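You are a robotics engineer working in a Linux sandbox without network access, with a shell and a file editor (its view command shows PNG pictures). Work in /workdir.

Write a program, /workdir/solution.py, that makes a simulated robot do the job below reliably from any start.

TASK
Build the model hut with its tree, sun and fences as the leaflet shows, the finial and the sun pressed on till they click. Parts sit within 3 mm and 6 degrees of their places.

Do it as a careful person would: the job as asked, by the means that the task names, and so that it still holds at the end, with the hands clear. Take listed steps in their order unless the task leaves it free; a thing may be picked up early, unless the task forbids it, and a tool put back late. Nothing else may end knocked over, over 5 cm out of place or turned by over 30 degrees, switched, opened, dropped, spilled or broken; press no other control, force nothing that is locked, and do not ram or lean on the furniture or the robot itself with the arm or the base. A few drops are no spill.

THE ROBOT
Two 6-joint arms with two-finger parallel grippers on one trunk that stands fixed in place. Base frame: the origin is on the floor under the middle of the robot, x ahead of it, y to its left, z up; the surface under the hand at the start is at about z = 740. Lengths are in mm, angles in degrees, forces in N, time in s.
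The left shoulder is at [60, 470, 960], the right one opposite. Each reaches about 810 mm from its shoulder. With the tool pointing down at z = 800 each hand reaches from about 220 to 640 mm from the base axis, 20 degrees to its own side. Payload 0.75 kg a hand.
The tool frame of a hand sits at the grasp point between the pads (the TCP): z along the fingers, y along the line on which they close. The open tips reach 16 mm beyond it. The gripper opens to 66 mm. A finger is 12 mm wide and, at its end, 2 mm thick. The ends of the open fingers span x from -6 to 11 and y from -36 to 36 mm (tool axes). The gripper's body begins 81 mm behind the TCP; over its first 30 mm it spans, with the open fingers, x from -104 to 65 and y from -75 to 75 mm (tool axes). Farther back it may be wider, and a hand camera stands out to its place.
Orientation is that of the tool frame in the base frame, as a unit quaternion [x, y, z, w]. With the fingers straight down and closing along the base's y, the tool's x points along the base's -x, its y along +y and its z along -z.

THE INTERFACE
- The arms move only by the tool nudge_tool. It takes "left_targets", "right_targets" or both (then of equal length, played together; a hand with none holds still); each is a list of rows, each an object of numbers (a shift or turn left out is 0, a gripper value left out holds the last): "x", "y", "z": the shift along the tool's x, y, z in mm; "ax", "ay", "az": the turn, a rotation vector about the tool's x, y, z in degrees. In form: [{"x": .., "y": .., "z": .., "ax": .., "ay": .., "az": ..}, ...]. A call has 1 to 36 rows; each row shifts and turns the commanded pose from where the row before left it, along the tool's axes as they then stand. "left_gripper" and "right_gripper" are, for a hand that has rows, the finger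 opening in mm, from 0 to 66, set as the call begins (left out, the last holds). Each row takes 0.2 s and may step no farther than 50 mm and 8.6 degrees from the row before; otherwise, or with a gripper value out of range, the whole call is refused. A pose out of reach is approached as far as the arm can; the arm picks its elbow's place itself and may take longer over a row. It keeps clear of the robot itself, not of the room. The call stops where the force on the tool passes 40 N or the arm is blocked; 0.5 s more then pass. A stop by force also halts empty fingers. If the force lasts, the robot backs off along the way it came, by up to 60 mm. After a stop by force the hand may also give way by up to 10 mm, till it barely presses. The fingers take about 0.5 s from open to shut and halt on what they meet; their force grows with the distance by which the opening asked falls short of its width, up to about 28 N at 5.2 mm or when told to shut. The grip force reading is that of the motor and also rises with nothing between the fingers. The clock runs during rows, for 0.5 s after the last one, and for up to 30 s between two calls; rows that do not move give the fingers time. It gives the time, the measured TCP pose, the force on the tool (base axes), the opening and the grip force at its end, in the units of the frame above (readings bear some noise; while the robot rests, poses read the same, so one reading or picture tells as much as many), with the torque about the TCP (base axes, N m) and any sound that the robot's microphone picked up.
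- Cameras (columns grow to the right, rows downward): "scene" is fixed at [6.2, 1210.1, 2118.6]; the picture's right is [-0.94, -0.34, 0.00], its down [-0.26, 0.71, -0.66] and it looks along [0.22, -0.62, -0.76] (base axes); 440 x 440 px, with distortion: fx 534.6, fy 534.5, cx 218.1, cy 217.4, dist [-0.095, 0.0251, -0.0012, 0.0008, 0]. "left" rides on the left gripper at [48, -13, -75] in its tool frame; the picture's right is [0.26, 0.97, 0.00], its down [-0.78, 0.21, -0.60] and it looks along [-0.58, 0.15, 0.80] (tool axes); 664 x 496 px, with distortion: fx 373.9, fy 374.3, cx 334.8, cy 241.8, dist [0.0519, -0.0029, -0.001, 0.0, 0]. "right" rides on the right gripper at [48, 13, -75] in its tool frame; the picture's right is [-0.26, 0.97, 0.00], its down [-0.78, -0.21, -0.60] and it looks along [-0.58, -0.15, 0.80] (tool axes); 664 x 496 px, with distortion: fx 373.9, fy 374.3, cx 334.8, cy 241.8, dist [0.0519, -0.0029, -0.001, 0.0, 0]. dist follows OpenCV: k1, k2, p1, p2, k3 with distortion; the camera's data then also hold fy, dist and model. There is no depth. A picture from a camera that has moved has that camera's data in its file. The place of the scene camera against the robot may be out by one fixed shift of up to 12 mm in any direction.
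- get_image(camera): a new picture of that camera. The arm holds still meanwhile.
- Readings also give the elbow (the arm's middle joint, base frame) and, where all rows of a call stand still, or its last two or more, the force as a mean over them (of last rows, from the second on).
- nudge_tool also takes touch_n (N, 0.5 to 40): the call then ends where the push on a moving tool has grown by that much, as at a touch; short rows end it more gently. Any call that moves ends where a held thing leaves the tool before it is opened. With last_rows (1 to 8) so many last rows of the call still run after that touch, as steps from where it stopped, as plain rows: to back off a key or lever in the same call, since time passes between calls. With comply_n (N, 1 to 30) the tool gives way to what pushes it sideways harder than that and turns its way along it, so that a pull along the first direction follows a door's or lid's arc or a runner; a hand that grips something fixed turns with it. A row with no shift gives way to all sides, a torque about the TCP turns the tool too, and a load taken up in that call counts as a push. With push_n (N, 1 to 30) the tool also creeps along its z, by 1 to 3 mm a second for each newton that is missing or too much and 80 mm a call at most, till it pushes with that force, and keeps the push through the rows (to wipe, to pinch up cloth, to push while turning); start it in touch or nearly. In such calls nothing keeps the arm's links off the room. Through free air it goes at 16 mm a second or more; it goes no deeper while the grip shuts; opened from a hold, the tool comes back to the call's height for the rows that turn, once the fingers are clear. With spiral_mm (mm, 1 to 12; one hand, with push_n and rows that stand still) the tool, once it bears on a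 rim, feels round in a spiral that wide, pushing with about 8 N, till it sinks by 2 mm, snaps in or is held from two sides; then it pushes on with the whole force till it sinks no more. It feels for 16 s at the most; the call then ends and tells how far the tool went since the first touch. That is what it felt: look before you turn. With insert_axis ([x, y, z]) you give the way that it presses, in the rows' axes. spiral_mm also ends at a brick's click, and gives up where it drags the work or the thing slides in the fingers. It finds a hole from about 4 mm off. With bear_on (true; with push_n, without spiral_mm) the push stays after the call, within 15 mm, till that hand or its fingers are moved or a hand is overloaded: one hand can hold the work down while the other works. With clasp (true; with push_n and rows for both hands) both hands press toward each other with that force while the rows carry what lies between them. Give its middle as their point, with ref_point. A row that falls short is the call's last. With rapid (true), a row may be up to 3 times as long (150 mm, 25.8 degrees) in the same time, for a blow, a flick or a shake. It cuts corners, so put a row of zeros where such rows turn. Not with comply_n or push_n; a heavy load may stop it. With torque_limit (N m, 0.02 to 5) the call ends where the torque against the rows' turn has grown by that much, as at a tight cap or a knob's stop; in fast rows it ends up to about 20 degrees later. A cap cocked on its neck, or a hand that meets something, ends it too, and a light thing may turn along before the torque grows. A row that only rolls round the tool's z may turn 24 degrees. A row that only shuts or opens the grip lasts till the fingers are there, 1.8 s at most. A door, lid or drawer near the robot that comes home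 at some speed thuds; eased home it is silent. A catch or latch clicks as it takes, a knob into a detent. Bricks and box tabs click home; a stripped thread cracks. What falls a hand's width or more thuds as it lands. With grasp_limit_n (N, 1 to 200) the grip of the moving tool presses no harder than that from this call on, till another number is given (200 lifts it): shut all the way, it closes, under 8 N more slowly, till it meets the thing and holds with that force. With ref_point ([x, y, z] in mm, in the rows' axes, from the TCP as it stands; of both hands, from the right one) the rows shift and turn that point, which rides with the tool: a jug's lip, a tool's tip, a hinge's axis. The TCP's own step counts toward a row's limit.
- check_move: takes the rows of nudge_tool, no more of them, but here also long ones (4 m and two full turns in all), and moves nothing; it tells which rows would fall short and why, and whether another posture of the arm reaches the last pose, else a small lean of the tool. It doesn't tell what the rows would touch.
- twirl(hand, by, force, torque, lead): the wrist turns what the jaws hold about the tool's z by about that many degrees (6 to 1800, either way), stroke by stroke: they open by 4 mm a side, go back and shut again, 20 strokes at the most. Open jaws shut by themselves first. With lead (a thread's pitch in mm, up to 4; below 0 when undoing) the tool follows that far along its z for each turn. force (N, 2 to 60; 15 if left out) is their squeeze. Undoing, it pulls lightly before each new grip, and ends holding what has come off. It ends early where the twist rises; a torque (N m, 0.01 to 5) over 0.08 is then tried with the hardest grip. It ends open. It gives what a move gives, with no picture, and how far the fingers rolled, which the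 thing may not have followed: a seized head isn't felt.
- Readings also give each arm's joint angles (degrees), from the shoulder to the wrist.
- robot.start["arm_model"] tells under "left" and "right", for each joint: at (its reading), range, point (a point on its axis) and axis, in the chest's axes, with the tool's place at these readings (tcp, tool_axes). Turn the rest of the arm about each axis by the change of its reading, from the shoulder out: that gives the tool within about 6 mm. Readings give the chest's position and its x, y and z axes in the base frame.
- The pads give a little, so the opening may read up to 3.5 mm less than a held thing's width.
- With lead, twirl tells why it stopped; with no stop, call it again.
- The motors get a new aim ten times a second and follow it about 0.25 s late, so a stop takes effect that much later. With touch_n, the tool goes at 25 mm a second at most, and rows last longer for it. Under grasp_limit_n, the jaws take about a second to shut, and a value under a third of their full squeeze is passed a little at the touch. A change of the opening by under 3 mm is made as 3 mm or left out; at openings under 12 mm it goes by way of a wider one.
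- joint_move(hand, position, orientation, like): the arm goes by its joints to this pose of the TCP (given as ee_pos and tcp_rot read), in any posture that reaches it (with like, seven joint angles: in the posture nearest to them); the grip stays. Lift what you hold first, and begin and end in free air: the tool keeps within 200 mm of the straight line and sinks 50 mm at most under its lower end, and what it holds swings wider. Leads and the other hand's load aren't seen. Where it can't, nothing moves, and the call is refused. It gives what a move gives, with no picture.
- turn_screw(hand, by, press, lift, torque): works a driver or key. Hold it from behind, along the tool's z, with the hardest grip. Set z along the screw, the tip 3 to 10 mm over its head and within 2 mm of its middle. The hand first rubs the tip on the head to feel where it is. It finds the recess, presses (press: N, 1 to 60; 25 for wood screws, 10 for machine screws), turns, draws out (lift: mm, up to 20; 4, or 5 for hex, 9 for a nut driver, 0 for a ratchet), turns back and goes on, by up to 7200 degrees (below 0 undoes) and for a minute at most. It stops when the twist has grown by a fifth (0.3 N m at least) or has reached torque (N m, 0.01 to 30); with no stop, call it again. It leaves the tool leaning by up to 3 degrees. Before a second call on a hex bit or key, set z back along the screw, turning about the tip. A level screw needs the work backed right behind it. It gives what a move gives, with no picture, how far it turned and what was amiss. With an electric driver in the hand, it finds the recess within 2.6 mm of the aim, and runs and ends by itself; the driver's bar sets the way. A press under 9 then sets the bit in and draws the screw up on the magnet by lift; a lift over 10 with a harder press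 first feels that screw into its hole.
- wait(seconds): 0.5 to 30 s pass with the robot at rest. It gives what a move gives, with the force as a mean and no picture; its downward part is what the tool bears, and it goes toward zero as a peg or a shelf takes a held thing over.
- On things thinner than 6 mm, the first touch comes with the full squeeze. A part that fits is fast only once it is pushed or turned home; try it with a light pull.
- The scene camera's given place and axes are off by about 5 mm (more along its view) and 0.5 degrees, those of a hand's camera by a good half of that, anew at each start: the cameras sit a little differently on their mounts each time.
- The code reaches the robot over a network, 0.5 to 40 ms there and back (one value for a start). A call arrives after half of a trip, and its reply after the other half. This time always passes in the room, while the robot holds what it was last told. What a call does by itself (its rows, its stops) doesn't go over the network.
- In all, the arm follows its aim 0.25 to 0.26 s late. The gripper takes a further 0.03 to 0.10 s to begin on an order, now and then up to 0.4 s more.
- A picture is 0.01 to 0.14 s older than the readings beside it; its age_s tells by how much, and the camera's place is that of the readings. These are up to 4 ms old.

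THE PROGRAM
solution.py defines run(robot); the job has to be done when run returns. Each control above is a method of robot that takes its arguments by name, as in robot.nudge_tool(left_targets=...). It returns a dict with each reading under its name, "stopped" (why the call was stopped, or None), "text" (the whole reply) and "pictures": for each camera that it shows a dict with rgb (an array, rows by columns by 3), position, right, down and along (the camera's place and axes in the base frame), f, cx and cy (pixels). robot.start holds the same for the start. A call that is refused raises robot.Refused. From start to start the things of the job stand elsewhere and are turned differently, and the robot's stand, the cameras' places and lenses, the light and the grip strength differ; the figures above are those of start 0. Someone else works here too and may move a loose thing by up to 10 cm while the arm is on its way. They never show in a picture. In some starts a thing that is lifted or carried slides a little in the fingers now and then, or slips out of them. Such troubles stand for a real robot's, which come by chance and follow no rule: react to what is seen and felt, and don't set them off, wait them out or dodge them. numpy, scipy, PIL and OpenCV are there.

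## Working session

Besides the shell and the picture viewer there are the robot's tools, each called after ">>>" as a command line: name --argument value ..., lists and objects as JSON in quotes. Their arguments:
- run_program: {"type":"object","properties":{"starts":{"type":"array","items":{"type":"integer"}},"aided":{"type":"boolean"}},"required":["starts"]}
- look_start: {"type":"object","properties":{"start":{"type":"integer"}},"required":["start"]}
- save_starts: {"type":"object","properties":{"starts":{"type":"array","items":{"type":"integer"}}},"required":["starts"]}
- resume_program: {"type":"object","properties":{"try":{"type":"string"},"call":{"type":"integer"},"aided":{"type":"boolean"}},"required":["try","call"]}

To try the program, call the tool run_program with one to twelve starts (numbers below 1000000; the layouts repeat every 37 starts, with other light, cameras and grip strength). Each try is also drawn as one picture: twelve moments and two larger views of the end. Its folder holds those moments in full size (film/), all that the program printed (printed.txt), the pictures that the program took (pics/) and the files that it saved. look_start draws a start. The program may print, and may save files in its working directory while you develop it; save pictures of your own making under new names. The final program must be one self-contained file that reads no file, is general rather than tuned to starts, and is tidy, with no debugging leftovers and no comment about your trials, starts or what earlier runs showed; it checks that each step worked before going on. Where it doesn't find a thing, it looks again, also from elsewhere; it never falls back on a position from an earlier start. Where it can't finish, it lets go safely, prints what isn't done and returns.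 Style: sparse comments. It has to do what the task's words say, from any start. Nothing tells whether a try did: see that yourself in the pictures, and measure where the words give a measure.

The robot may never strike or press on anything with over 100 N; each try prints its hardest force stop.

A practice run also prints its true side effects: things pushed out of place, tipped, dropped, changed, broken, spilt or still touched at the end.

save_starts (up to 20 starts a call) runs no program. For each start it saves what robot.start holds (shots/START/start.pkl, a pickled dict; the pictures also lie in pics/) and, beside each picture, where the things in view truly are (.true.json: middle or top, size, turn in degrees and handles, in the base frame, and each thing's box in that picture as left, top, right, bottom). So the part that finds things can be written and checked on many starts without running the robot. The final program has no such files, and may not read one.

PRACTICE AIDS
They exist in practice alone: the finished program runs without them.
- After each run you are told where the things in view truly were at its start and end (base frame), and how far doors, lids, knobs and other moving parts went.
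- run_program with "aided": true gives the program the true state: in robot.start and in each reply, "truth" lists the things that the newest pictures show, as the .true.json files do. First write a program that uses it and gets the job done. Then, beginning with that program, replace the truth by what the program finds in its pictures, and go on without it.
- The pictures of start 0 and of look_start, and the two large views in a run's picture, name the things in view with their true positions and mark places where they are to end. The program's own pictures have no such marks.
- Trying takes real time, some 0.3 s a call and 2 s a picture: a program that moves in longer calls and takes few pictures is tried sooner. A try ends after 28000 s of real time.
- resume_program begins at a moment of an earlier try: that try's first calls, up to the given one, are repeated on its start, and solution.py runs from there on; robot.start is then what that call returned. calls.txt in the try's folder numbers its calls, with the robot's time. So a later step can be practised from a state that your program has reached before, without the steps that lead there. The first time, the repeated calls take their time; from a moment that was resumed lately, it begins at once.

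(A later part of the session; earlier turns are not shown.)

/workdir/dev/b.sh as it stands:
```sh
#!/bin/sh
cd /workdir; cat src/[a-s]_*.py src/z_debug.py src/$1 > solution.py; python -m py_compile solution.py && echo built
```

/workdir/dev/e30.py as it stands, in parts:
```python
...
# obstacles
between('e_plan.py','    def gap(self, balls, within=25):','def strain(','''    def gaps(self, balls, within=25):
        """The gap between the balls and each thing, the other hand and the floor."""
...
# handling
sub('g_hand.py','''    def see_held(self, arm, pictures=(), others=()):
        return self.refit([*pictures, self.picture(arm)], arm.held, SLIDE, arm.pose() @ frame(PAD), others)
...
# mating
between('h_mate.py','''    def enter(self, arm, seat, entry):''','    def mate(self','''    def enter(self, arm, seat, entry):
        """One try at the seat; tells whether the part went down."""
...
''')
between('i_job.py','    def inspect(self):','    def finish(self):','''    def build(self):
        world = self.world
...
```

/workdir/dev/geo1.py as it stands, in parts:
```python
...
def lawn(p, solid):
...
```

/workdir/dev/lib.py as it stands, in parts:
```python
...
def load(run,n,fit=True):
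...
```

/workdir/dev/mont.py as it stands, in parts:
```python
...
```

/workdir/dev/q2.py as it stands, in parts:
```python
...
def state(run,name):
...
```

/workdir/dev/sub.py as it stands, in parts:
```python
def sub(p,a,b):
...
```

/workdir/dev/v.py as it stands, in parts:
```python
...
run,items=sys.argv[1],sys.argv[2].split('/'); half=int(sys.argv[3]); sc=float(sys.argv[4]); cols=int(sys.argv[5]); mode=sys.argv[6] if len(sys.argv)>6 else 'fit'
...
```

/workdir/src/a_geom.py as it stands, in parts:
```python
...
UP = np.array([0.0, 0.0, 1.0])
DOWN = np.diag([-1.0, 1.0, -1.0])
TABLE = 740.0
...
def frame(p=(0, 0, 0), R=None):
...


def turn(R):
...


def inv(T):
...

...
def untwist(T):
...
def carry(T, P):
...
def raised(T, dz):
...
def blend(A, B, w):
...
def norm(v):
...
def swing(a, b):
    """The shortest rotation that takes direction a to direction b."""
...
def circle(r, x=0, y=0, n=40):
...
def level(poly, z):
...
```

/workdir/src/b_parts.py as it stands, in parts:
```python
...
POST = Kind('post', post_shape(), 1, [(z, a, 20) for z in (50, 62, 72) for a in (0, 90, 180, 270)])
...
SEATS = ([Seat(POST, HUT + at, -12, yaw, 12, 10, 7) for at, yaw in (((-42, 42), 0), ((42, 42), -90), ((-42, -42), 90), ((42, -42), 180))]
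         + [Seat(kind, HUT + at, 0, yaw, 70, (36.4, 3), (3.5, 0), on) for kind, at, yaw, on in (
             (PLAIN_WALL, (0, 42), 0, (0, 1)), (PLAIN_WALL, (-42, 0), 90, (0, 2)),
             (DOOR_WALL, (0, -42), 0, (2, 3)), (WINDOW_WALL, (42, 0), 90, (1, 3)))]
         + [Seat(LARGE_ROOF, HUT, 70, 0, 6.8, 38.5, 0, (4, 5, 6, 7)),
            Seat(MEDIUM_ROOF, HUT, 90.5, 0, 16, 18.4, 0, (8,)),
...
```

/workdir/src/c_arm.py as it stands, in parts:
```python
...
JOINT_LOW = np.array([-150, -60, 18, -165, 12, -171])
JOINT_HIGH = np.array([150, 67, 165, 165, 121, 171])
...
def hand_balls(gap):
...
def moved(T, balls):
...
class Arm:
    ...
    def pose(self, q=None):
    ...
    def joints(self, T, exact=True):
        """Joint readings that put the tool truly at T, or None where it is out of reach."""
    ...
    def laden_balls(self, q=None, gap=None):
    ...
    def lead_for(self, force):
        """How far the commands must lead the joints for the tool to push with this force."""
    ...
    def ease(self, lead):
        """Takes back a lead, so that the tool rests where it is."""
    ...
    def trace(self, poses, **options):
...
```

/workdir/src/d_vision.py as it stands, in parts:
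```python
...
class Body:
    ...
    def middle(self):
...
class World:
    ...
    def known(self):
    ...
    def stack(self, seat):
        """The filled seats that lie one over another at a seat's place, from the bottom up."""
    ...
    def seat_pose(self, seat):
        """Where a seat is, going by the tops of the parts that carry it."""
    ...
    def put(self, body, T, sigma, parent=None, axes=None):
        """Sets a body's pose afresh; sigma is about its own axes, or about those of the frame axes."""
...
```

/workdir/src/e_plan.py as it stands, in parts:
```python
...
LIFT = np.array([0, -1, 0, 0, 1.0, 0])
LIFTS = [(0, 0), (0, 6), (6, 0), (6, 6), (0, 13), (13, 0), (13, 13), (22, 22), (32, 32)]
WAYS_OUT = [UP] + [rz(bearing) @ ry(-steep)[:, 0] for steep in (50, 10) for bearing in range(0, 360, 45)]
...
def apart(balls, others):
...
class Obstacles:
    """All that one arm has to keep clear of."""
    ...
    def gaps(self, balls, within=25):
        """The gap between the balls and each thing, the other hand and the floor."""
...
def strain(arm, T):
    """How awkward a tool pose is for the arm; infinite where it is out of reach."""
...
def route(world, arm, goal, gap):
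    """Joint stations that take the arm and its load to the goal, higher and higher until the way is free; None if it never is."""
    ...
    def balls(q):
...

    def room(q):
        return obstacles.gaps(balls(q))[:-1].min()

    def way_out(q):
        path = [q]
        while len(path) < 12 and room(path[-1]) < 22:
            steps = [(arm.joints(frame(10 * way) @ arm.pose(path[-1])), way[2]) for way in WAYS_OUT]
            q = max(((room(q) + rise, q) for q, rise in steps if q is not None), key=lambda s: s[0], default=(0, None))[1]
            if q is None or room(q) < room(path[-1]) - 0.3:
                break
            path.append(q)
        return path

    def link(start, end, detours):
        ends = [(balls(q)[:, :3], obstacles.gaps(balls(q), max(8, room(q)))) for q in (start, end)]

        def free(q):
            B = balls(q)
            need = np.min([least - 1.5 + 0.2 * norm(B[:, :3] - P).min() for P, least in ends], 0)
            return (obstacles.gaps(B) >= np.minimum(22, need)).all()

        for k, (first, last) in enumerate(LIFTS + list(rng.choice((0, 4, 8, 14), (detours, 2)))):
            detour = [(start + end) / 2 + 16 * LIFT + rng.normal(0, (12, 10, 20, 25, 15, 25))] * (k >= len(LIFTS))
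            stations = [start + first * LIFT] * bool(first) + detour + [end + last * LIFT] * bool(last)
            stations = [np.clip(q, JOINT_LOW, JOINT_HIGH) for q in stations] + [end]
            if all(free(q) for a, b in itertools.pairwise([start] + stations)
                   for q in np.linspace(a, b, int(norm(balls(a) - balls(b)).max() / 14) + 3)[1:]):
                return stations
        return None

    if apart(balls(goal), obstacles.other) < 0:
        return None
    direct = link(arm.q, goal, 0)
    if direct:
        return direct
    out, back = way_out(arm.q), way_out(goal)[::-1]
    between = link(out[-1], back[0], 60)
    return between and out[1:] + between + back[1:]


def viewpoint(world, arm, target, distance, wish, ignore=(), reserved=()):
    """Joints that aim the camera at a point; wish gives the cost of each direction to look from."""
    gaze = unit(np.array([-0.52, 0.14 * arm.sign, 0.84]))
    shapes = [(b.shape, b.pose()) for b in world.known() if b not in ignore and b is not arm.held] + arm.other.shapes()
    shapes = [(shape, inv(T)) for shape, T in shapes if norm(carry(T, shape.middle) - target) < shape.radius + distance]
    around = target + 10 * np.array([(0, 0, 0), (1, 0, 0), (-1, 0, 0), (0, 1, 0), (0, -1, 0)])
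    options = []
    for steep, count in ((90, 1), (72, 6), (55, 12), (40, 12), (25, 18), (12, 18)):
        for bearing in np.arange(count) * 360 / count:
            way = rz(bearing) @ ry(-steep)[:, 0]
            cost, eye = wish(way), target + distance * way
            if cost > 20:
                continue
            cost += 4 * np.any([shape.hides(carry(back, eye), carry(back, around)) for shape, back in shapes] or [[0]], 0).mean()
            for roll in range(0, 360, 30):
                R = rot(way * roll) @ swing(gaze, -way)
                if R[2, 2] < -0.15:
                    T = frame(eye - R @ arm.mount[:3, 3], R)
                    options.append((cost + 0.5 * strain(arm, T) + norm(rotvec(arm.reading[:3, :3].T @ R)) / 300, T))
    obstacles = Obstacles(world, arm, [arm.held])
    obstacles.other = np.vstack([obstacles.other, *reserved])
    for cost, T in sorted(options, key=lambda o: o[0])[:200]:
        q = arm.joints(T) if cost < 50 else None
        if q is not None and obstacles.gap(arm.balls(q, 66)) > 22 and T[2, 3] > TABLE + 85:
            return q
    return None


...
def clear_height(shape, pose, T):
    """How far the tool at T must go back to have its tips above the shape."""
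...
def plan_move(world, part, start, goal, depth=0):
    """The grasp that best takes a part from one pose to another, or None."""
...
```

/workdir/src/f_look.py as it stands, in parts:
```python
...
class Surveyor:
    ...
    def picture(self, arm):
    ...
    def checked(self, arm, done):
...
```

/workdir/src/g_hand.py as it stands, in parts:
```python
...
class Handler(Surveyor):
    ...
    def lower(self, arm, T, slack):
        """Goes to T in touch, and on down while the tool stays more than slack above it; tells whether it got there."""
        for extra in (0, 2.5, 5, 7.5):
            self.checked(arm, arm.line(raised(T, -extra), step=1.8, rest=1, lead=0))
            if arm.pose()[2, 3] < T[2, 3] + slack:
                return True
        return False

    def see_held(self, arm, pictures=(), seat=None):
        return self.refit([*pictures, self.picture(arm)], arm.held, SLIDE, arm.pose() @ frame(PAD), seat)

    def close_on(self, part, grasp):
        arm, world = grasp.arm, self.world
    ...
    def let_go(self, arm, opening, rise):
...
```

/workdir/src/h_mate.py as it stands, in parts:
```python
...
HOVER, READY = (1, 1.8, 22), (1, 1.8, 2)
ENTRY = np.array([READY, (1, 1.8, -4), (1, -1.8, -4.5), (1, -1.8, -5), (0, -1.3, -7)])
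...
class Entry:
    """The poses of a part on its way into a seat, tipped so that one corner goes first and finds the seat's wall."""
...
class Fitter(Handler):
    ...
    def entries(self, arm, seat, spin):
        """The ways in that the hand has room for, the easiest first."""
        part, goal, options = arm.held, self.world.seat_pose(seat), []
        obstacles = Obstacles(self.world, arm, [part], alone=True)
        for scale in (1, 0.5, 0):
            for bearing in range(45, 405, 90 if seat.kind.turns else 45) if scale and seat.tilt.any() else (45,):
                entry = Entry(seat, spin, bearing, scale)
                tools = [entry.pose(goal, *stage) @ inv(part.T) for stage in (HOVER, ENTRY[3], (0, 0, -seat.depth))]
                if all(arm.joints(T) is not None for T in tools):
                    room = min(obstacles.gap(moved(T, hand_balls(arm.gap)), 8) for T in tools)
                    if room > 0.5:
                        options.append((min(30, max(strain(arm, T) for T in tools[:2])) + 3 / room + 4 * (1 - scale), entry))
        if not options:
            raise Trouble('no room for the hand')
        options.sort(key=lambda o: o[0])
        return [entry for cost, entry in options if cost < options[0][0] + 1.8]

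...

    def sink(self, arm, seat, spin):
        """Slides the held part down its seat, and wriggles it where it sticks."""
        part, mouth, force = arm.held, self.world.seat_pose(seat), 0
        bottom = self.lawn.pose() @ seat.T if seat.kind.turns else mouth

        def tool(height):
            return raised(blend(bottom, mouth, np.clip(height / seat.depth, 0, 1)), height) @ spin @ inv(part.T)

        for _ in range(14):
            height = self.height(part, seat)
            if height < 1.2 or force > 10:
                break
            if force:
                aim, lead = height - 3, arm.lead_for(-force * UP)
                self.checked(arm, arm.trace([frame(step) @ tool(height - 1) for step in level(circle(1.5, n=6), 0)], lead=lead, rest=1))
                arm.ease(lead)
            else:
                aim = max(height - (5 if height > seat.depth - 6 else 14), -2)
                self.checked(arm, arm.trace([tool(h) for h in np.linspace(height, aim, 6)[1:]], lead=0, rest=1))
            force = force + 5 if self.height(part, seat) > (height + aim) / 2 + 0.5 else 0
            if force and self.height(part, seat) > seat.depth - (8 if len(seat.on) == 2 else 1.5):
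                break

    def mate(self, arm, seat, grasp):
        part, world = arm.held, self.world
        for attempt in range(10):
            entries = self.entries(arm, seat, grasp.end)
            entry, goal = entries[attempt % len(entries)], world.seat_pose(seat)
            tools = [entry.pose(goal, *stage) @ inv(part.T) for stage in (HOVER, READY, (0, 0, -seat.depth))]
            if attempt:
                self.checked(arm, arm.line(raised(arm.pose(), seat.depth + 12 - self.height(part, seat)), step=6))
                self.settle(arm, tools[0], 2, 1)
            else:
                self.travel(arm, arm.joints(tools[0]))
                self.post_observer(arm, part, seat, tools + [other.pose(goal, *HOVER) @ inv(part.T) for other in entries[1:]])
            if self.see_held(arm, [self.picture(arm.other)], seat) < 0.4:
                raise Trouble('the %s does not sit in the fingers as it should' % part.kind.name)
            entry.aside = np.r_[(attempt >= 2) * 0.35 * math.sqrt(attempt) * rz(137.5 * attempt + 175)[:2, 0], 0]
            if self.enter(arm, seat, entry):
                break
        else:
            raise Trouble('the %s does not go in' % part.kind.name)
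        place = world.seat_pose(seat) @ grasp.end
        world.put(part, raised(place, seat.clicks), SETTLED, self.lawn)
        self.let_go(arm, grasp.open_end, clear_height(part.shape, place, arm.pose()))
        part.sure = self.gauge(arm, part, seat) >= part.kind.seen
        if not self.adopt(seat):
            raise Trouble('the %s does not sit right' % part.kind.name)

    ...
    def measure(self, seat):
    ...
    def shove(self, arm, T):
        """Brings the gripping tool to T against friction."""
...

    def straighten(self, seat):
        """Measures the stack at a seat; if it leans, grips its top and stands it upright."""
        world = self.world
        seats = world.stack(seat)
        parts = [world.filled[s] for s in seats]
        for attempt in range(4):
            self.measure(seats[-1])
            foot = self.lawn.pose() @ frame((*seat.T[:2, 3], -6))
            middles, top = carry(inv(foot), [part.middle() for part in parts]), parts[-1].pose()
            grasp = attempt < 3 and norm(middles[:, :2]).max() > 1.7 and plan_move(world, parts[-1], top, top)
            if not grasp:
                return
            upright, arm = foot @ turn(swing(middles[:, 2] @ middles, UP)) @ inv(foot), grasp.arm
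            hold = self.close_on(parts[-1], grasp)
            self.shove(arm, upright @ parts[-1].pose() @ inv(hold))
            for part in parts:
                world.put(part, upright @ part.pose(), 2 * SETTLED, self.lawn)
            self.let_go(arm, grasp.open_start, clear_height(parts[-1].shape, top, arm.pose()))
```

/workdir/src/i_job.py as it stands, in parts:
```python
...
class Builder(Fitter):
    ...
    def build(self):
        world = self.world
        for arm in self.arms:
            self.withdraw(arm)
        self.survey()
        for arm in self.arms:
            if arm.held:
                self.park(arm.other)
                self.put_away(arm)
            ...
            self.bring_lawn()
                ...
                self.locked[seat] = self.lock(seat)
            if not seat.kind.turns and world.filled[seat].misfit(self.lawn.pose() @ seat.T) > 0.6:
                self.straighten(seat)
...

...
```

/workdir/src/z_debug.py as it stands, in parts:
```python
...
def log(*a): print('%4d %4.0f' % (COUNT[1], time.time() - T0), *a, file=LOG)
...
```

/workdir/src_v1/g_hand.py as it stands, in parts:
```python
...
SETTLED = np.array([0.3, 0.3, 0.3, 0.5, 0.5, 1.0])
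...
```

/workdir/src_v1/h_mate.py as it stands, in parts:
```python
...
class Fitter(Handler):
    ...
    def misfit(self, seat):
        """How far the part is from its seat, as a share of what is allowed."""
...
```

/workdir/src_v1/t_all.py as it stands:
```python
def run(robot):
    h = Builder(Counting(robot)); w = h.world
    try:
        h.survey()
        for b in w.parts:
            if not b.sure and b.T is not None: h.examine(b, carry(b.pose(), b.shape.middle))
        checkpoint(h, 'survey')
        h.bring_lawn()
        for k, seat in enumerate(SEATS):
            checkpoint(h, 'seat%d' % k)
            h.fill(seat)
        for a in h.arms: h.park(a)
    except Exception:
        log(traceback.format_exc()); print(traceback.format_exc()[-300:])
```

View /workdir/v/a.png

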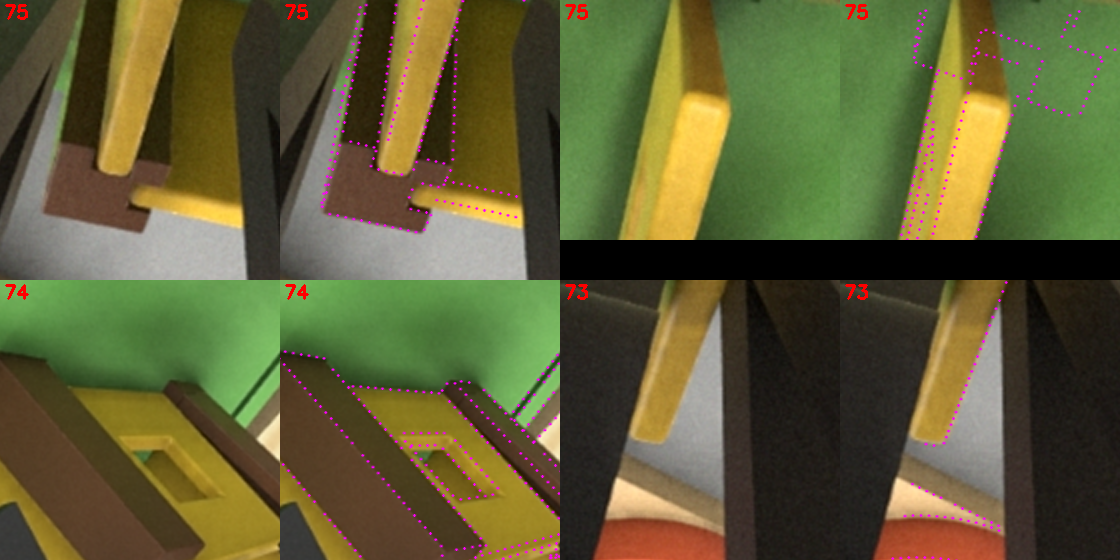

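```bash
cd /workdir; python dev/v.py 029_start18 69/72/73/75 332 0.85 2 raw 2>&1 | tail -3
```

```text
(no output)
```

View /workdir/v/a.png

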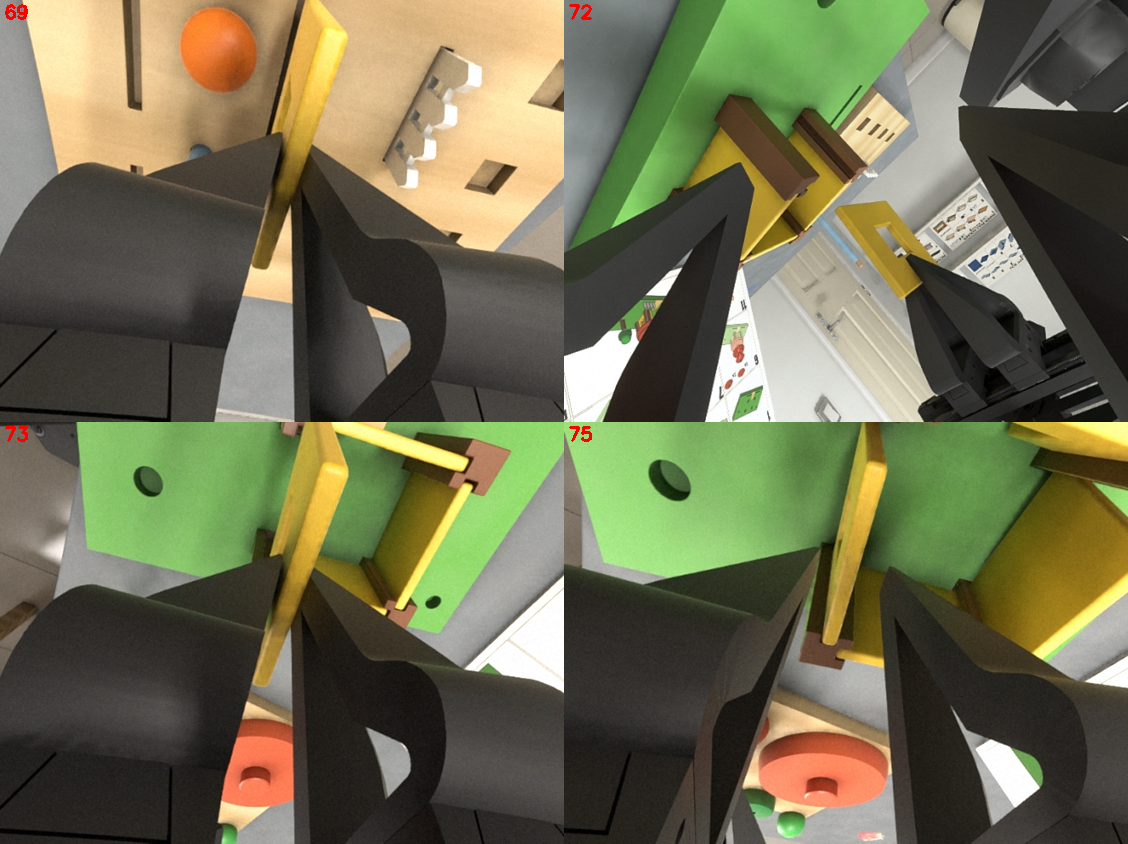

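```bash
cd /workdir; grep -E 'pic (7[0-9]|8[01]) [lr]' runs/029_start18/log.txt | cut -c1-150; cat > dev/q5.py <<'E'
from lib import *
for n in (70,72,74,75,76,80,82):
    w,p=load('029_start18',n,False)
    print(n,[ (untwist(inv(w.lawn.pose()@s.T)@b.pose())).round(1).tolist() for s,b in w.filled.items() if s.kind is POST])
E
python dev/q5.py; python dev/v.py 029_start18 74:270,150/79/78 130 1.5 3 raw
```

```text
 274  485    pic 70 r law:100 tra:100 ww:97 pos:90 pos:98 pos:80 pos:97 pw:99 pw:100 dw:60
 274  485    pic 71 l law:99 tra:100 ww:96 pos:72 pos:96 pos:84 pw:95 pw:100 dw:92
 287  501    pic 72 r law:100 tra:100 ww:95 pos:80 pos:99 pos:87 pos:95 pw:100 pw:100 dw:77
 287  502    pic 73 l law:99 tra:100 ww:95 pos:79 pos:79 pos:98 pos:80 pw:98 pw:98 dw:99
 313  541    pic 74 r law:100 tra:89 ww:80 pos:43 pos:97 pos:35 pos:58 pw:48 pw:28 dw:2
 313  542    pic 75 l law:85 tra:95 ww:78 pos:31 pos:62 pos:16 pos:9 pw:44 pw:51 dw:14
 313  542    pic 74 r law:100 tra:89 ww:83 pos:43 pos:97 pos:36 pos:60 pw:45 pw:28 dw:0
 313  543    pic 75 l law:87 tra:86 ww:76 pos:30 pos:59 pos:12 pos:9 pw:54 pw:45 dw:17
 313  543    pic 74 r law:100 tra:89 ww:83 pos:43 pos:97 pos:36 pos:60 pw:45 pw:28 dw:0
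 313  544    pic 75 l law:87 tra:86 ww:76 pos:30 pos:59 pos:12 pos:9 pw:54 pw:45 dw:17
 317  554    pic 76 r tra:92 lr:76
 324  562    pic 77 r lr:83
 328  572    pic 78 l law:85 tra:79 lr:82 pos:89 pos:32 pos:30 pw:65 dw:20
 328  572    pic 79 r tra:98 lr:82
 328  573    pic 78 l law:70 tra:79 lr:84 pos:91 pos:44 pos:25 pw:74 dw:31
 328  573    pic 79 r tra:98 lr:84
 328  574    pic 78 l law:70 tra:79 lr:84 pos:91 pos:44 pos:25 pw:74 dw:31
 328  574    pic 79 r tra:98 lr:84
 351  607    pic 80 l law:53 tra:62 lr:18 pos:43 pos:5 dw:95
 351  608    pic 81 r tra:100 lr:52
 351  610    pic 80 l law:49 tra:67 lr:80 pos:47 pos:74 dw:96
 351  610    pic 81 r tra:100 lr:72
70 [[-0.3, -0.1, 0.1, 0.0, -0.0, 0.5], [0.4, -0.1, 0.2, -0.2, 0.0, 0.3], [-0.6, 0.3, -0.1, 0.2, 0.0, -0.8], [-0.2, 0.4, 0.2, -0.1, 0.0, -0.3]]
72 [[-0.3, -0.1, 0.1, 0.0, 0.1, 0.3], [0.4, -0.2, 0.2, -0.0, 0.0, -0.1], [-0.6, 0.4, -0.1, 0.2, 0.1, -0.6], [-0.2, 0.4, 0.1, -0.1, 0.1, -0.6]]
74 [[-0.2, -0.1, 0.1, 0.1, 0.1, 0.1], [0.5, -0.2, 0.1, 0.1, 0.2, -0.4], [-0.6, 0.4, -0.2, 0.2, -0.1, -0.3], [-0.0, 0.3, 0.1, -0.1, 0.1, -0.8]]
75 [[-0.2, -0.1, 0.1, 0.1, 0.1, 0.1], [0.5, -0.2, 0.1, 0.1, 0.2, -0.4], [-0.6, 0.4, -0.2, 0.2, -0.1, -0.3], [-0.0, 0.3, 0.1, -0.1, 0.1, -0.8]]
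76 [[-0.2, -0.1, 0.1, 0.1, 0.1, 0.1], [0.4, -0.4, 0.4, 0.1, -1.2, -1.0], [-0.6, 0.4, -0.2, 0.2, -0.1, -0.3], [-0.3, 0.4, 0.1, -0.3, -0.4, -0.9]]
80 [[-0.2, -0.1, 0.1, 0.1, 0.1, 0.2], [0.4, -0.4, 0.4, 0.2, -1.2, -1.0], [-0.6, 0.4, -0.1, 0.2, -0.1, -0.3], [-0.3, 0.4, 0.1, -0.3, -0.4, -0.9]]
82 [[-0.3, -0.1, 0.1, 0.1, 0.0, 0.2], [0.4, -0.4, 0.4, 0.2, -1.2, -1.0], [-0.6, 0.4, -0.2, 0.2, -0.1, -0.4], [-0.2, 0.2, 0.1, 0.2, -0.2, -0.5]]
```

View /workdir/v/a.png

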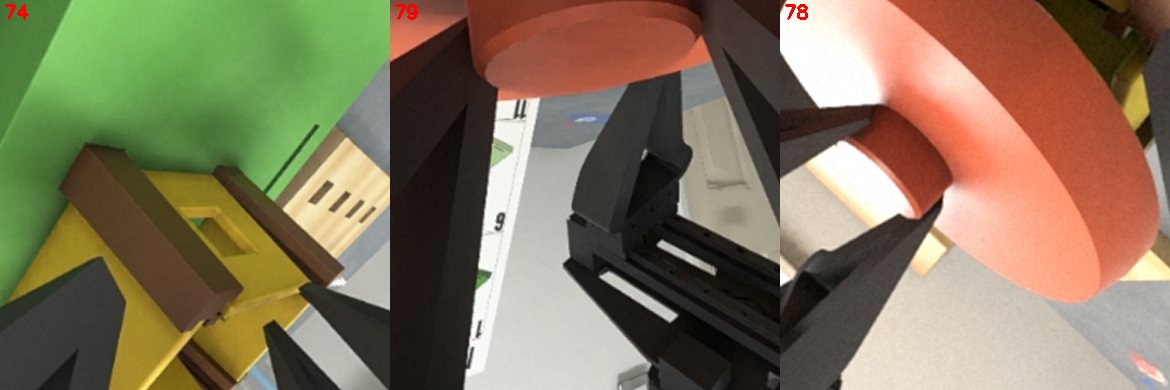

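```bash
cd /workdir; awk '$1>=660 && $1<=677' runs/029_start21/log.txt | grep -v '   pic' | cut -c1-220; awk '$1>=919 && $1<=930' runs/029_start21/log.txt | grep -v '   pic' | cut -c1-220;  awk '$1>=540 && $1<=554' runs/029_start20/log.txt | cut -c1-220
cat > dev/q6.py <<'E'
from q2 import *
w=state('029_start21',676); arm=w.arms[0]; part=arm.held; seat=SEATS[14]
O=Obstacles(w,arm,[part],floor=TABLE+45)
names=[b.kind.name for b in w.known() if b is not part]+['stand','leaflet','other','floor']
def show(q): g=O.gaps(arm.laden_balls(q,arm.gap)); return {n+str(i):round(x,1) for i,(n,x) in enumerate(zip(names,g)) if x<25}
print('now',arm.q,arm.pose()[:3,3],show(arm.q))
for k,spin in enumerate(part.kind.spins):
    T=Entry(seat,spin,45).pose(w.seat_pose(seat),*HOVER)@inv(part.T); q=arm.joints(T)
    if q is not None:
        t=time.time(); r=route(w,arm,q,arm.gap); print(k,q,round(strain(arm,T),1),show(q),r and len(r),round(time.time()-t,1))
w=state('029_start20',553); arm=[a for a in w.arms if a.held][0]; part=arm.held; seat=SEATS[15]
O=Obstacles(w,arm,[part],alone=True); names=[b.kind.name for b in w.known() if b is not part]+['stand','leaflet','other','floor']
print(untwist(turn(DOWN)@part.T), arm.gap)
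for k,spin in enumerate(part.kind.spins):
    e=Entry(seat,spin,45); tools=[e.pose(w.seat_pose(seat),*s)@inv(part.T) for s in (HOVER,ENTRY[3],(0,0,-seat.depth))]
    if any(arm.joints(T) is not None for T in tools): print(k,[arm.joints(T) is not None for T in tools],[{n:round(x,1) for n,x in zip(names,O.gaps(moved(T,hand_balls(arm.gap)),8)) if x<8} for T in tools])
E
python dev/q6.py
```

```text
 662 1498 MEASURE finial [-1.19  0.94] [-1.61  0.47] [-0.87  0.24] [-1.61  0.16] pic 167
 666 1511 MEASURE finial [-1.24  0.86] [-1.64  0.38] [-0.9   0.14] [-1.63  0.06] pic 169
 666 1511    CHECKPOINT seat14 call 666
 666 1512 TAKE large crown left cost 2.0 lean 20 [ 0.  0. 14.] 55 66 66 from [296.4   5.3 767. ] yaw -0 tilt 0.2 to [517. 109. 828.] pic 170
 676 1533  held 54.8 [-0.23 -0.15 -2.05 -0.13 -0.13 -0.08]
 676 1534 TROUBLE no free way for the left arm | travel < mate < fill pic 171
 676 1534    CHECKPOINT trouble3 call 676
 676 1534 SURVEY 4 pic 172
 919 2215 GAUGE sun 1.00 [-0.21 -0.87  0.51 -0.48  0.12 -0.  ] misfit 0.46 pic 232
 919 2215 LOCK True
 919 2215    CHECKPOINT seat17 call 919
 919 2222 TAKE fence left cost 1.4 lean 0 [-8.5  0.  30. ] 6 22 22 from [400.2 355.6 748. ] yaw 89 tilt 0.0 to [311. -10. 766.] pic 233
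 929 2244  held 4.6 [ 0.62  0.18  1.76  0.36 -0.09  0.16]
 929 2254 TROUBLE no free way for the left arm | travel < set_down < fill pic 234
 929 2254    CHECKPOINT trouble4 call 929
 929 2254 SURVEY 5 pic 235
 541 1342    pic 124 l law:100 tra:99 lc:93 tru:100
 541 1342    pic 125 r law:91 tra:100 lc:91 pos:82 ww:100 tru:100
 541 1342 GAUGE large crown 0.92 [-0.06  0.14 -0.08  0.45 -0.14 -0.  ] misfit 0.08 pic 125
 541 1343    CHECKPOINT seat15 call 541
 541 1343 TAKE small crown right cost 1.9 lean 10 [ 0.  0. 13.] 42 58 58 from [ 639.9 -419.1  740.4] yaw -0 tilt 0.0 to [462. -66. 850.] pic 126
 544 1360    pic 126 r sc:85
 553 1376    pic 127 r tra:100 sc:96
 553 1376  held 40.6 [-2.28 -0.31 -1.97 -1.21  5.89  0.32]
 553 1376 TROUBLE no room for the hand | entries < mate < fill pic 127
 553 1376    CHECKPOINT trouble1 call 553
 553 1376 SURVEY 2 pic 128
now [ -69.67   48.22   61.1    17.28   77.24 -122.58] [295.94   4.51 828.05] {'post5': np.float64(20.6), 'large roof15': np.float64(12.4), 'floor24': np.float64(23.5)}
0 [-43.26  40.66  59.87  15.32  64.46 -56.84] 0.1 {'trunk19': np.float64(22.0)} None 0.3
1 [-44.27  44.59  52.66  17.81  72.37 -71.79] 0.1 {'trunk19': np.float64(22.0)} None 0.2
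2 [-44.8   49.96  42.59  18.93  81.93 -85.07] 0.2 {'trunk19': np.float64(22.0)} None 0.2
3 [-44.85  58.51  26.1   19.2   94.54 -96.51] inf {'trunk19': np.float64(22.0)} None 0.3
16 [-31.52  50.67  41.25 -20.88  83.59  80.71] 0.3 {'trunk19': np.float64(22.0)} None 0.3
17 [-32.    45.1   51.73 -20.    73.79  67.63] 0.1 {'trunk19': np.float64(22.0)} None 0.3
18 [-32.96  41.04  59.2  -17.81  65.65  52.95] 0.1 {'trunk19': np.float64(22.0)} None 0.3
19 [-34.37  38.15  64.41 -13.96  59.22  36.43] 0.0 {'trunk19': np.float64(22.0)} None 0.2
20 [-36.12  36.39  67.55  -8.39  54.92  18.06] 0.0 {'trunk19': np.float64(22.0)} None 0.4
21 [-38.07  35.76  68.67  -1.61  53.25  -1.6 ] 0.0 {'trunk19': np.float64(22.0)} None 0.4
22 [-40.03  36.27  67.77   5.29  54.44 -21.36] 0.0 {'trunk19': np.float64(22.0)} None 0.4
23 [-41.81  37.91  64.85  11.14  58.33 -40.01] 0.0 {'trunk19': np.float64(22.0)} None 0.4
[ -4.49   0.13 -17.24   1.23  15.89  -0.21] 40.6
3 [False, True, True] [{}, {}, {'large crown': np.float64(0.1)}]
4 [True, True, True] [{}, {}, {'large crown': np.float64(0.1)}]
5 [True, True, True] [{}, {}, {'large crown': np.float64(0.2)}]
6 [True, True, True] [{}, {}, {'large crown': np.float64(0.2)}]
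7 [True, True, True] [{}, {}, {'large crown': np.float64(0.2)}]
8 [True, True, True] [{}, {}, {'large crown': np.float64(0.3)}]
9 [True, True, True] [{}, {}, {'large crown': np.float64(0.3)}]
10 [True, True, True] [{}, {}, {'large crown': np.float64(0.3)}]
11 [True, True, True] [{}, {}, {'large crown': np.float64(0.3)}]
12 [True, True, True] [{}, {}, {'large crown': np.float64(0.3)}]
13 [True, True, True] [{}, {}, {'large crown': np.float64(0.3)}]
14 [True, True, True] [{}, {}, {'large crown': np.float64(0.2)}]
15 [True, True, True] [{}, {}, {'large crown': np.float64(0.2)}]
16 [True, True, True] [{}, {}, {'large crown': np.float64(0.2)}]
17 [True, True, True] [{}, {}, {'large crown': np.float64(0.1)}]
```

```bash
cd /workdir; cat > dev/q7.py <<'E'
from q2 import *
w=state('029_start21',676); arm=w.arms[0]; part=arm.held; seat=SEATS[14]
O=Obstacles(w,arm,[part],floor=TABLE+45)
names=[b.kind.name for b in w.known() if b is not part]+['stand','leaflet','other','floor']
def show(q): g=O.gaps(arm.laden_balls(q,arm.gap)); return {n+str(i):round(float(x),1) for i,(n,x) in enumerate(zip(names,g)) if x<25}
T=Entry(seat,part.kind.spins[21],45).pose(w.seat_pose(seat),*HOVER)@inv(part.T); goal=arm.joints(T)
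print(arm.other.pose()[:3,3])
for a,b in ((arm.q,arm.q+22*LIFT),(arm.q+22*LIFT,goal+22*LIFT),(goal+22*LIFT,goal)):
    for q in np.linspace(a,b,9): print(arm.pose(q)[:3,3].round(),show(q))
    print()
print([(round(float(O.gaps(arm.laden_balls(arm.joints(frame(10*way)@arm.pose()),arm.gap))[:-1].min()),1)) for way in WAYS_OUT])
E
python dev/q7.py
```

```text
[ 297.71 -471.91 1064.67]
[296.   5. 828.] {'post5': 20.6, 'large roof15': 12.4, 'floor24': 23.5}
[295.   8. 854.] {'post5': 21.0, 'large roof15': 13.0, 'medium roof16': 17.6}
[294.  13. 881.] {'large roof15': 17.0, 'medium roof16': 15.4}
[292.  19. 907.] {}
[289.  26. 932.] {}
[286.  34. 957.] {}
[282.  43. 982.] {}
[ 278.   53. 1006.] {}
[ 273.   65. 1029.] {}

[ 273.   65. 1029.] {}
[ 297.   72. 1034.] {}
[ 320.   81. 1039.] {}
[ 342.   92. 1045.] {}
[ 365.  103. 1052.] {}
[ 386.  116. 1060.] {}
[ 408.  130. 1069.] {}
[ 428.  145. 1079.] {}
[ 448.  163. 1090.] {}

[ 448.  163. 1090.] {}
[ 460.  154. 1069.] {}
[ 471.  145. 1047.] {}
[ 481.  137. 1025.] {}
[ 490.  130. 1002.] {}
[498. 124. 979.] {}
[505. 118. 955.] {}
[512. 113. 931.] {}
[517. 109. 906.] {'trunk19': 22.0}

[10.8, 6.9, 6.9, 7.8, 12.3, 15.5, 16.4, 14.5, 10.6, 6.1, 6.1, 7.1, 12.8, 17.9, 22.2, 16.1, 12.3]
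```

```bash
cd /workdir; cat > dev/e32.py <<'E'
from sub import *
between('e_plan.py','''    def room(q):
        return obstacles.gaps''','def viewpoint(','''    def room(q):
        return obstacles.gaps(balls(q), 50)[:-1].min()

    def way_out(q, wanted):
        path = [q]
        while len(path) < 12 and room(path[-1]) < wanted:
            steps = [(arm.joints(frame(10 * way) @ arm.pose(path[-1])), way[2]) for way in WAYS_OUT]
            q = max(((room(q) + 2 * rise, q) for q, rise in steps if q is not None), key=lambda s: s[0], default=(0, None))[1]
            if q is None or room(q) < room(path[-1]) - 0.3:
                break
            path.append(q)
        return path

    def link(start, end, clearance, detours):
        ends = [(balls(q)[:, :3], obstacles.gaps(balls(q), max(8, room(q)))) for q in (start, end)]

        def free(q):
            B = balls(q)
            need = np.min([least - 1.5 + 0.2 * norm(B[:, :3] - P).min() for P, least in ends], 0)
            return (obstacles.gaps(B) >= np.minimum(clearance, need)).all()

        for k, (first, last) in enumerate(LIFTS + list(rng.choice((0, 4, 8, 14), (detours, 2)))):
            detour = [(start + end) / 2 + 16 * LIFT + rng.normal(0, (12, 10, 20, 25, 15, 25))] * (k >= len(LIFTS))
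            stations = [start + first * LIFT] * bool(first) + detour + [end + last * LIFT] * bool(last)
            stations = [np.clip(q, JOINT_LOW, JOINT_HIGH) for q in stations] + [end]
            if all(free(q) for a, b in itertools.pairwise([start] + stations)
                   for q in np.linspace(a, b, int(norm(balls(a) - balls(b)).max() / 14) + 3)[1:]):
                return stations
        return None

    if apart(balls(goal), obstacles.other) < 0:
        return None
    for clearance, wanted, detours in ((22, -50, 0), (22, 22, 0), (22, 40, 40), (14, 14, 0), (14, 30, 40), (9, 20, 20)):
        out, back = way_out(arm.q, wanted), way_out(goal, wanted)[::-1]
        between = link(out[-1], back[0], clearance, detours)
        if between:
            return out[1:] + between + back[1:]
    return None


''')
sub('h_mate.py','''for stage in (HOVER, ENTRY[3], (0, 0, -seat.depth))]
                if all''','''for stage in (HOVER, ENTRY[3], (0, 0, 3 - seat.depth))]
                if all''')
sub('g_hand.py','''                return True
        return False

    def see_held''','''                return True
            if arm.reply[arm.side + '_force'][2] > 12:
                break
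        arm.ease(0)
        return False

    def see_held''')
between('h_mate.py','    def sink(self','    def mate(self','''    def sink(self, arm, seat, spin):
        """Slides the held part down its seat; where it sticks, looks how it sits and wriggles it."""
        part, grooved, aim, force = arm.held, len(seat.on) == 2, np.inf, 0

        def tool(height):
            mouth = self.world.seat_pose(seat)
            bottom = self.lawn.pose() @ seat.T if grooved else mouth
            return raised(blend(bottom, mouth, np.clip(height / seat.depth, 0, 1)), height) @ spin @ inv(part.T)

        for _ in range(18):
            height = self.height(part, seat)
            if height > max(1.2, aim + 3) or grooved and height > seat.depth - 12:
                self.see_held(arm, [self.picture(arm.other)], seat)
                height = self.height(part, seat)
            force = force + 5 if height > aim + 2.6 else 0
            if height < 1.2 or force > 10 or force and height > seat.depth - (6 if grooved else 1.5):
                break
            if force:
                aim, lead = height - 4, arm.lead_for(-force * UP)
                self.checked(arm, arm.trace([frame(step) @ tool(height - 1) for step in level(circle(1.5, n=6), 0)], lead=lead, rest=1))
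                arm.ease(lead)
            else:
                aim = max(height - (5 if height > seat.depth - 8 else 11), -1.5)
                self.checked(arm, arm.trace([tool(h) for h in np.linspace(height, aim, 6)[1:]], lead=0, rest=1))

''')
between('h_mate.py','    def straighten(self',None,'''    def lean(self, seat):
        """The turn about its foot that would stand the stack at a seat upright, or None if it is nearly so."""
        foot = self.lawn.pose() @ frame((*seat.T[:2, 3], -6))
        middles = carry(inv(foot), [self.world.filled[other].middle() for other in self.world.stack(seat)])
        mean = middles[:, 2] @ middles / middles[:, 2].sum()
        return foot @ turn(swing(mean, UP)) @ inv(foot) if norm(middles[:, :2]).max() > 1.7 and norm(mean[:2]) > 1.2 else None

    def straighten(self, seat):
        """Measures the stack at a seat; if it leans, grips its top and stands it upright."""
        world = self.world
        seats = world.stack(seat)
        top = world.filled[seats[-1]]
        for attempt in range(4):
            self.measure(seats[-1])
            upright = self.lean(seat)
            grasp = attempt < 3 and upright is not None and plan_move(world, top, top.pose(), top.pose())
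            if not grasp:
                return
            arm, hold = grasp.arm, self.close_on(top, grasp)
            self.shove(arm, upright @ top.pose() @ inv(hold))
            for part in map(world.filled.get, seats):
                world.put(part, upright @ part.pose(), 2 * SETTLED, self.lawn)
            self.let_go(arm, grasp.open_start, clear_height(top.shape, top.pose(), arm.pose()))
''')
sub('i_job.py','''world.filled[seat].misfit(self.lawn.pose() @ seat.T) > 0.6:''','''self.lean(seat) is not None:''')
E
cd dev; PYTHONPATH=. python e32.py && cd .. && python dev/q6.py 2>&1 | head -8; awk '$1>=351 && $1<=472' runs/029_start18/log.txt | grep -v '   pic\|  at ' | cut -c1-200
```

```text
now [ -69.67   48.22   61.1    17.28   77.24 -122.58] [295.94   4.51 828.05] {'post5': np.float64(20.6), 'large roof15': np.float64(12.4), 'floor24': np.float64(23.5)}
0 [-43.26  40.66  59.87  15.32  64.46 -56.84] 0.1 {'trunk19': np.float64(22.0)} 5 0.3
1 [-44.27  44.59  52.66  17.81  72.37 -71.79] 0.1 {'trunk19': np.float64(22.0)} 5 0.3
2 [-44.8   49.96  42.59  18.93  81.93 -85.07] 0.2 {'trunk19': np.float64(22.0)} 5 0.3
3 [-44.85  58.51  26.1   19.2   94.54 -96.51] inf {'trunk19': np.float64(22.0)} 6 0.3
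16 [-31.52  50.67  41.25 -20.88  83.59  80.71] 0.3 {'trunk19': np.float64(22.0)} 6 0.3
17 [-32.    45.1   51.73 -20.    73.79  67.63] 0.1 {'trunk19': np.float64(22.0)} 5 0.3
18 [-32.96  41.04  59.2  -17.81  65.65  52.95] 0.1 {'trunk19': np.float64(22.0)} 5 0.2
 351  610 GAUGE large roof 0.76 [ 2.9   1.15  1.91  0.09 -1.7  -0.01] misfit 1.09 pic 81
 351  610 TROUBLE the large roof does not sit right | mate < fill pic 81
 351  610    CHECKPOINT trouble1 call 351
 352  611 SURVEY 2 pic 82
 376  651    CHECKPOINT seat8 call 376
 376  651 TAKE large roof left cost 1.4 lean 10 [ 0.   0.  34.5] 37 53 53 from [437.1 115.4 838. ] yaw 57 tilt 1.7 to [440. 117. 836.] pic 93
 387  667  held 35.2 [ 1.86 -0.51  0.24 -0.25 -1.09 -0.19]
 391  676  sight 0.78 hold [ -9.4   -0.44 -41.26] rel [-1.01 -1.55 27.99 -0.45 -0.62  0.  ] seat [ 0.33 -0.38  0.15] pic 96
 406  698  ENTER lr True [0.71 0.71] [0 0] [-0.53 -1.1   1.8  -0.17 -0.04 -0.  ]
 410  706 GAUGE large roof 0.43 [ 0.05 -0.03 -0.    0.    0.    0.  ] misfit 0.17 pic 98
 410  706 TROUBLE the large roof does not sit right | mate < fill pic 98
 410  706    CHECKPOINT trouble2 call 410
 410  706 SURVEY 3 pic 99
 442  775 EXAMINE large roof True [448. 128. 786.] [440.2 118.9 837.6] yaw -167 tilt 1.6 pic 112
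 449  815 EXAMINE plain wall True [450.  77. 801.] [449.6  77.  766.3] yaw -166 tilt 0.0 pic 115
 455  849 EXAMINE plain wall True [481. 128. 801.] [480.7 127.5 766.1] yaw -76 tilt 0.1 pic 118
 461  889 EXAMINE door wall True [430. 159. 801.] [429.8 158.4 766.4] yaw -167 tilt 0.5 pic 121
 467  924 EXAMINE window wall True [398. 107. 800.] [398.7 106.5 766.3] yaw -75 tilt 0.9 pic 124
 471  942 MEASURE large roof [-1.   -1.56] pic 126
```

```bash
cd /workdir; dev/b.sh t_all.py; cat > dev/s.sh <<'E'
#!/bin/sh
# s.sh BATCH : summary of all logs of a batch
cd /workdir; for d in $(ls -d runs/$1_start* | sort -t t -k3 -n); do echo "== $d"; grep -E 'TROUBLE|REPLY|False|weak|INSPECT|PUT|SHOVE' $d/log.txt | grep -v 'held thing left' | cut -c1-${2:-170}; done
E
chmod +x dev/s.sh
```

```text
built
```

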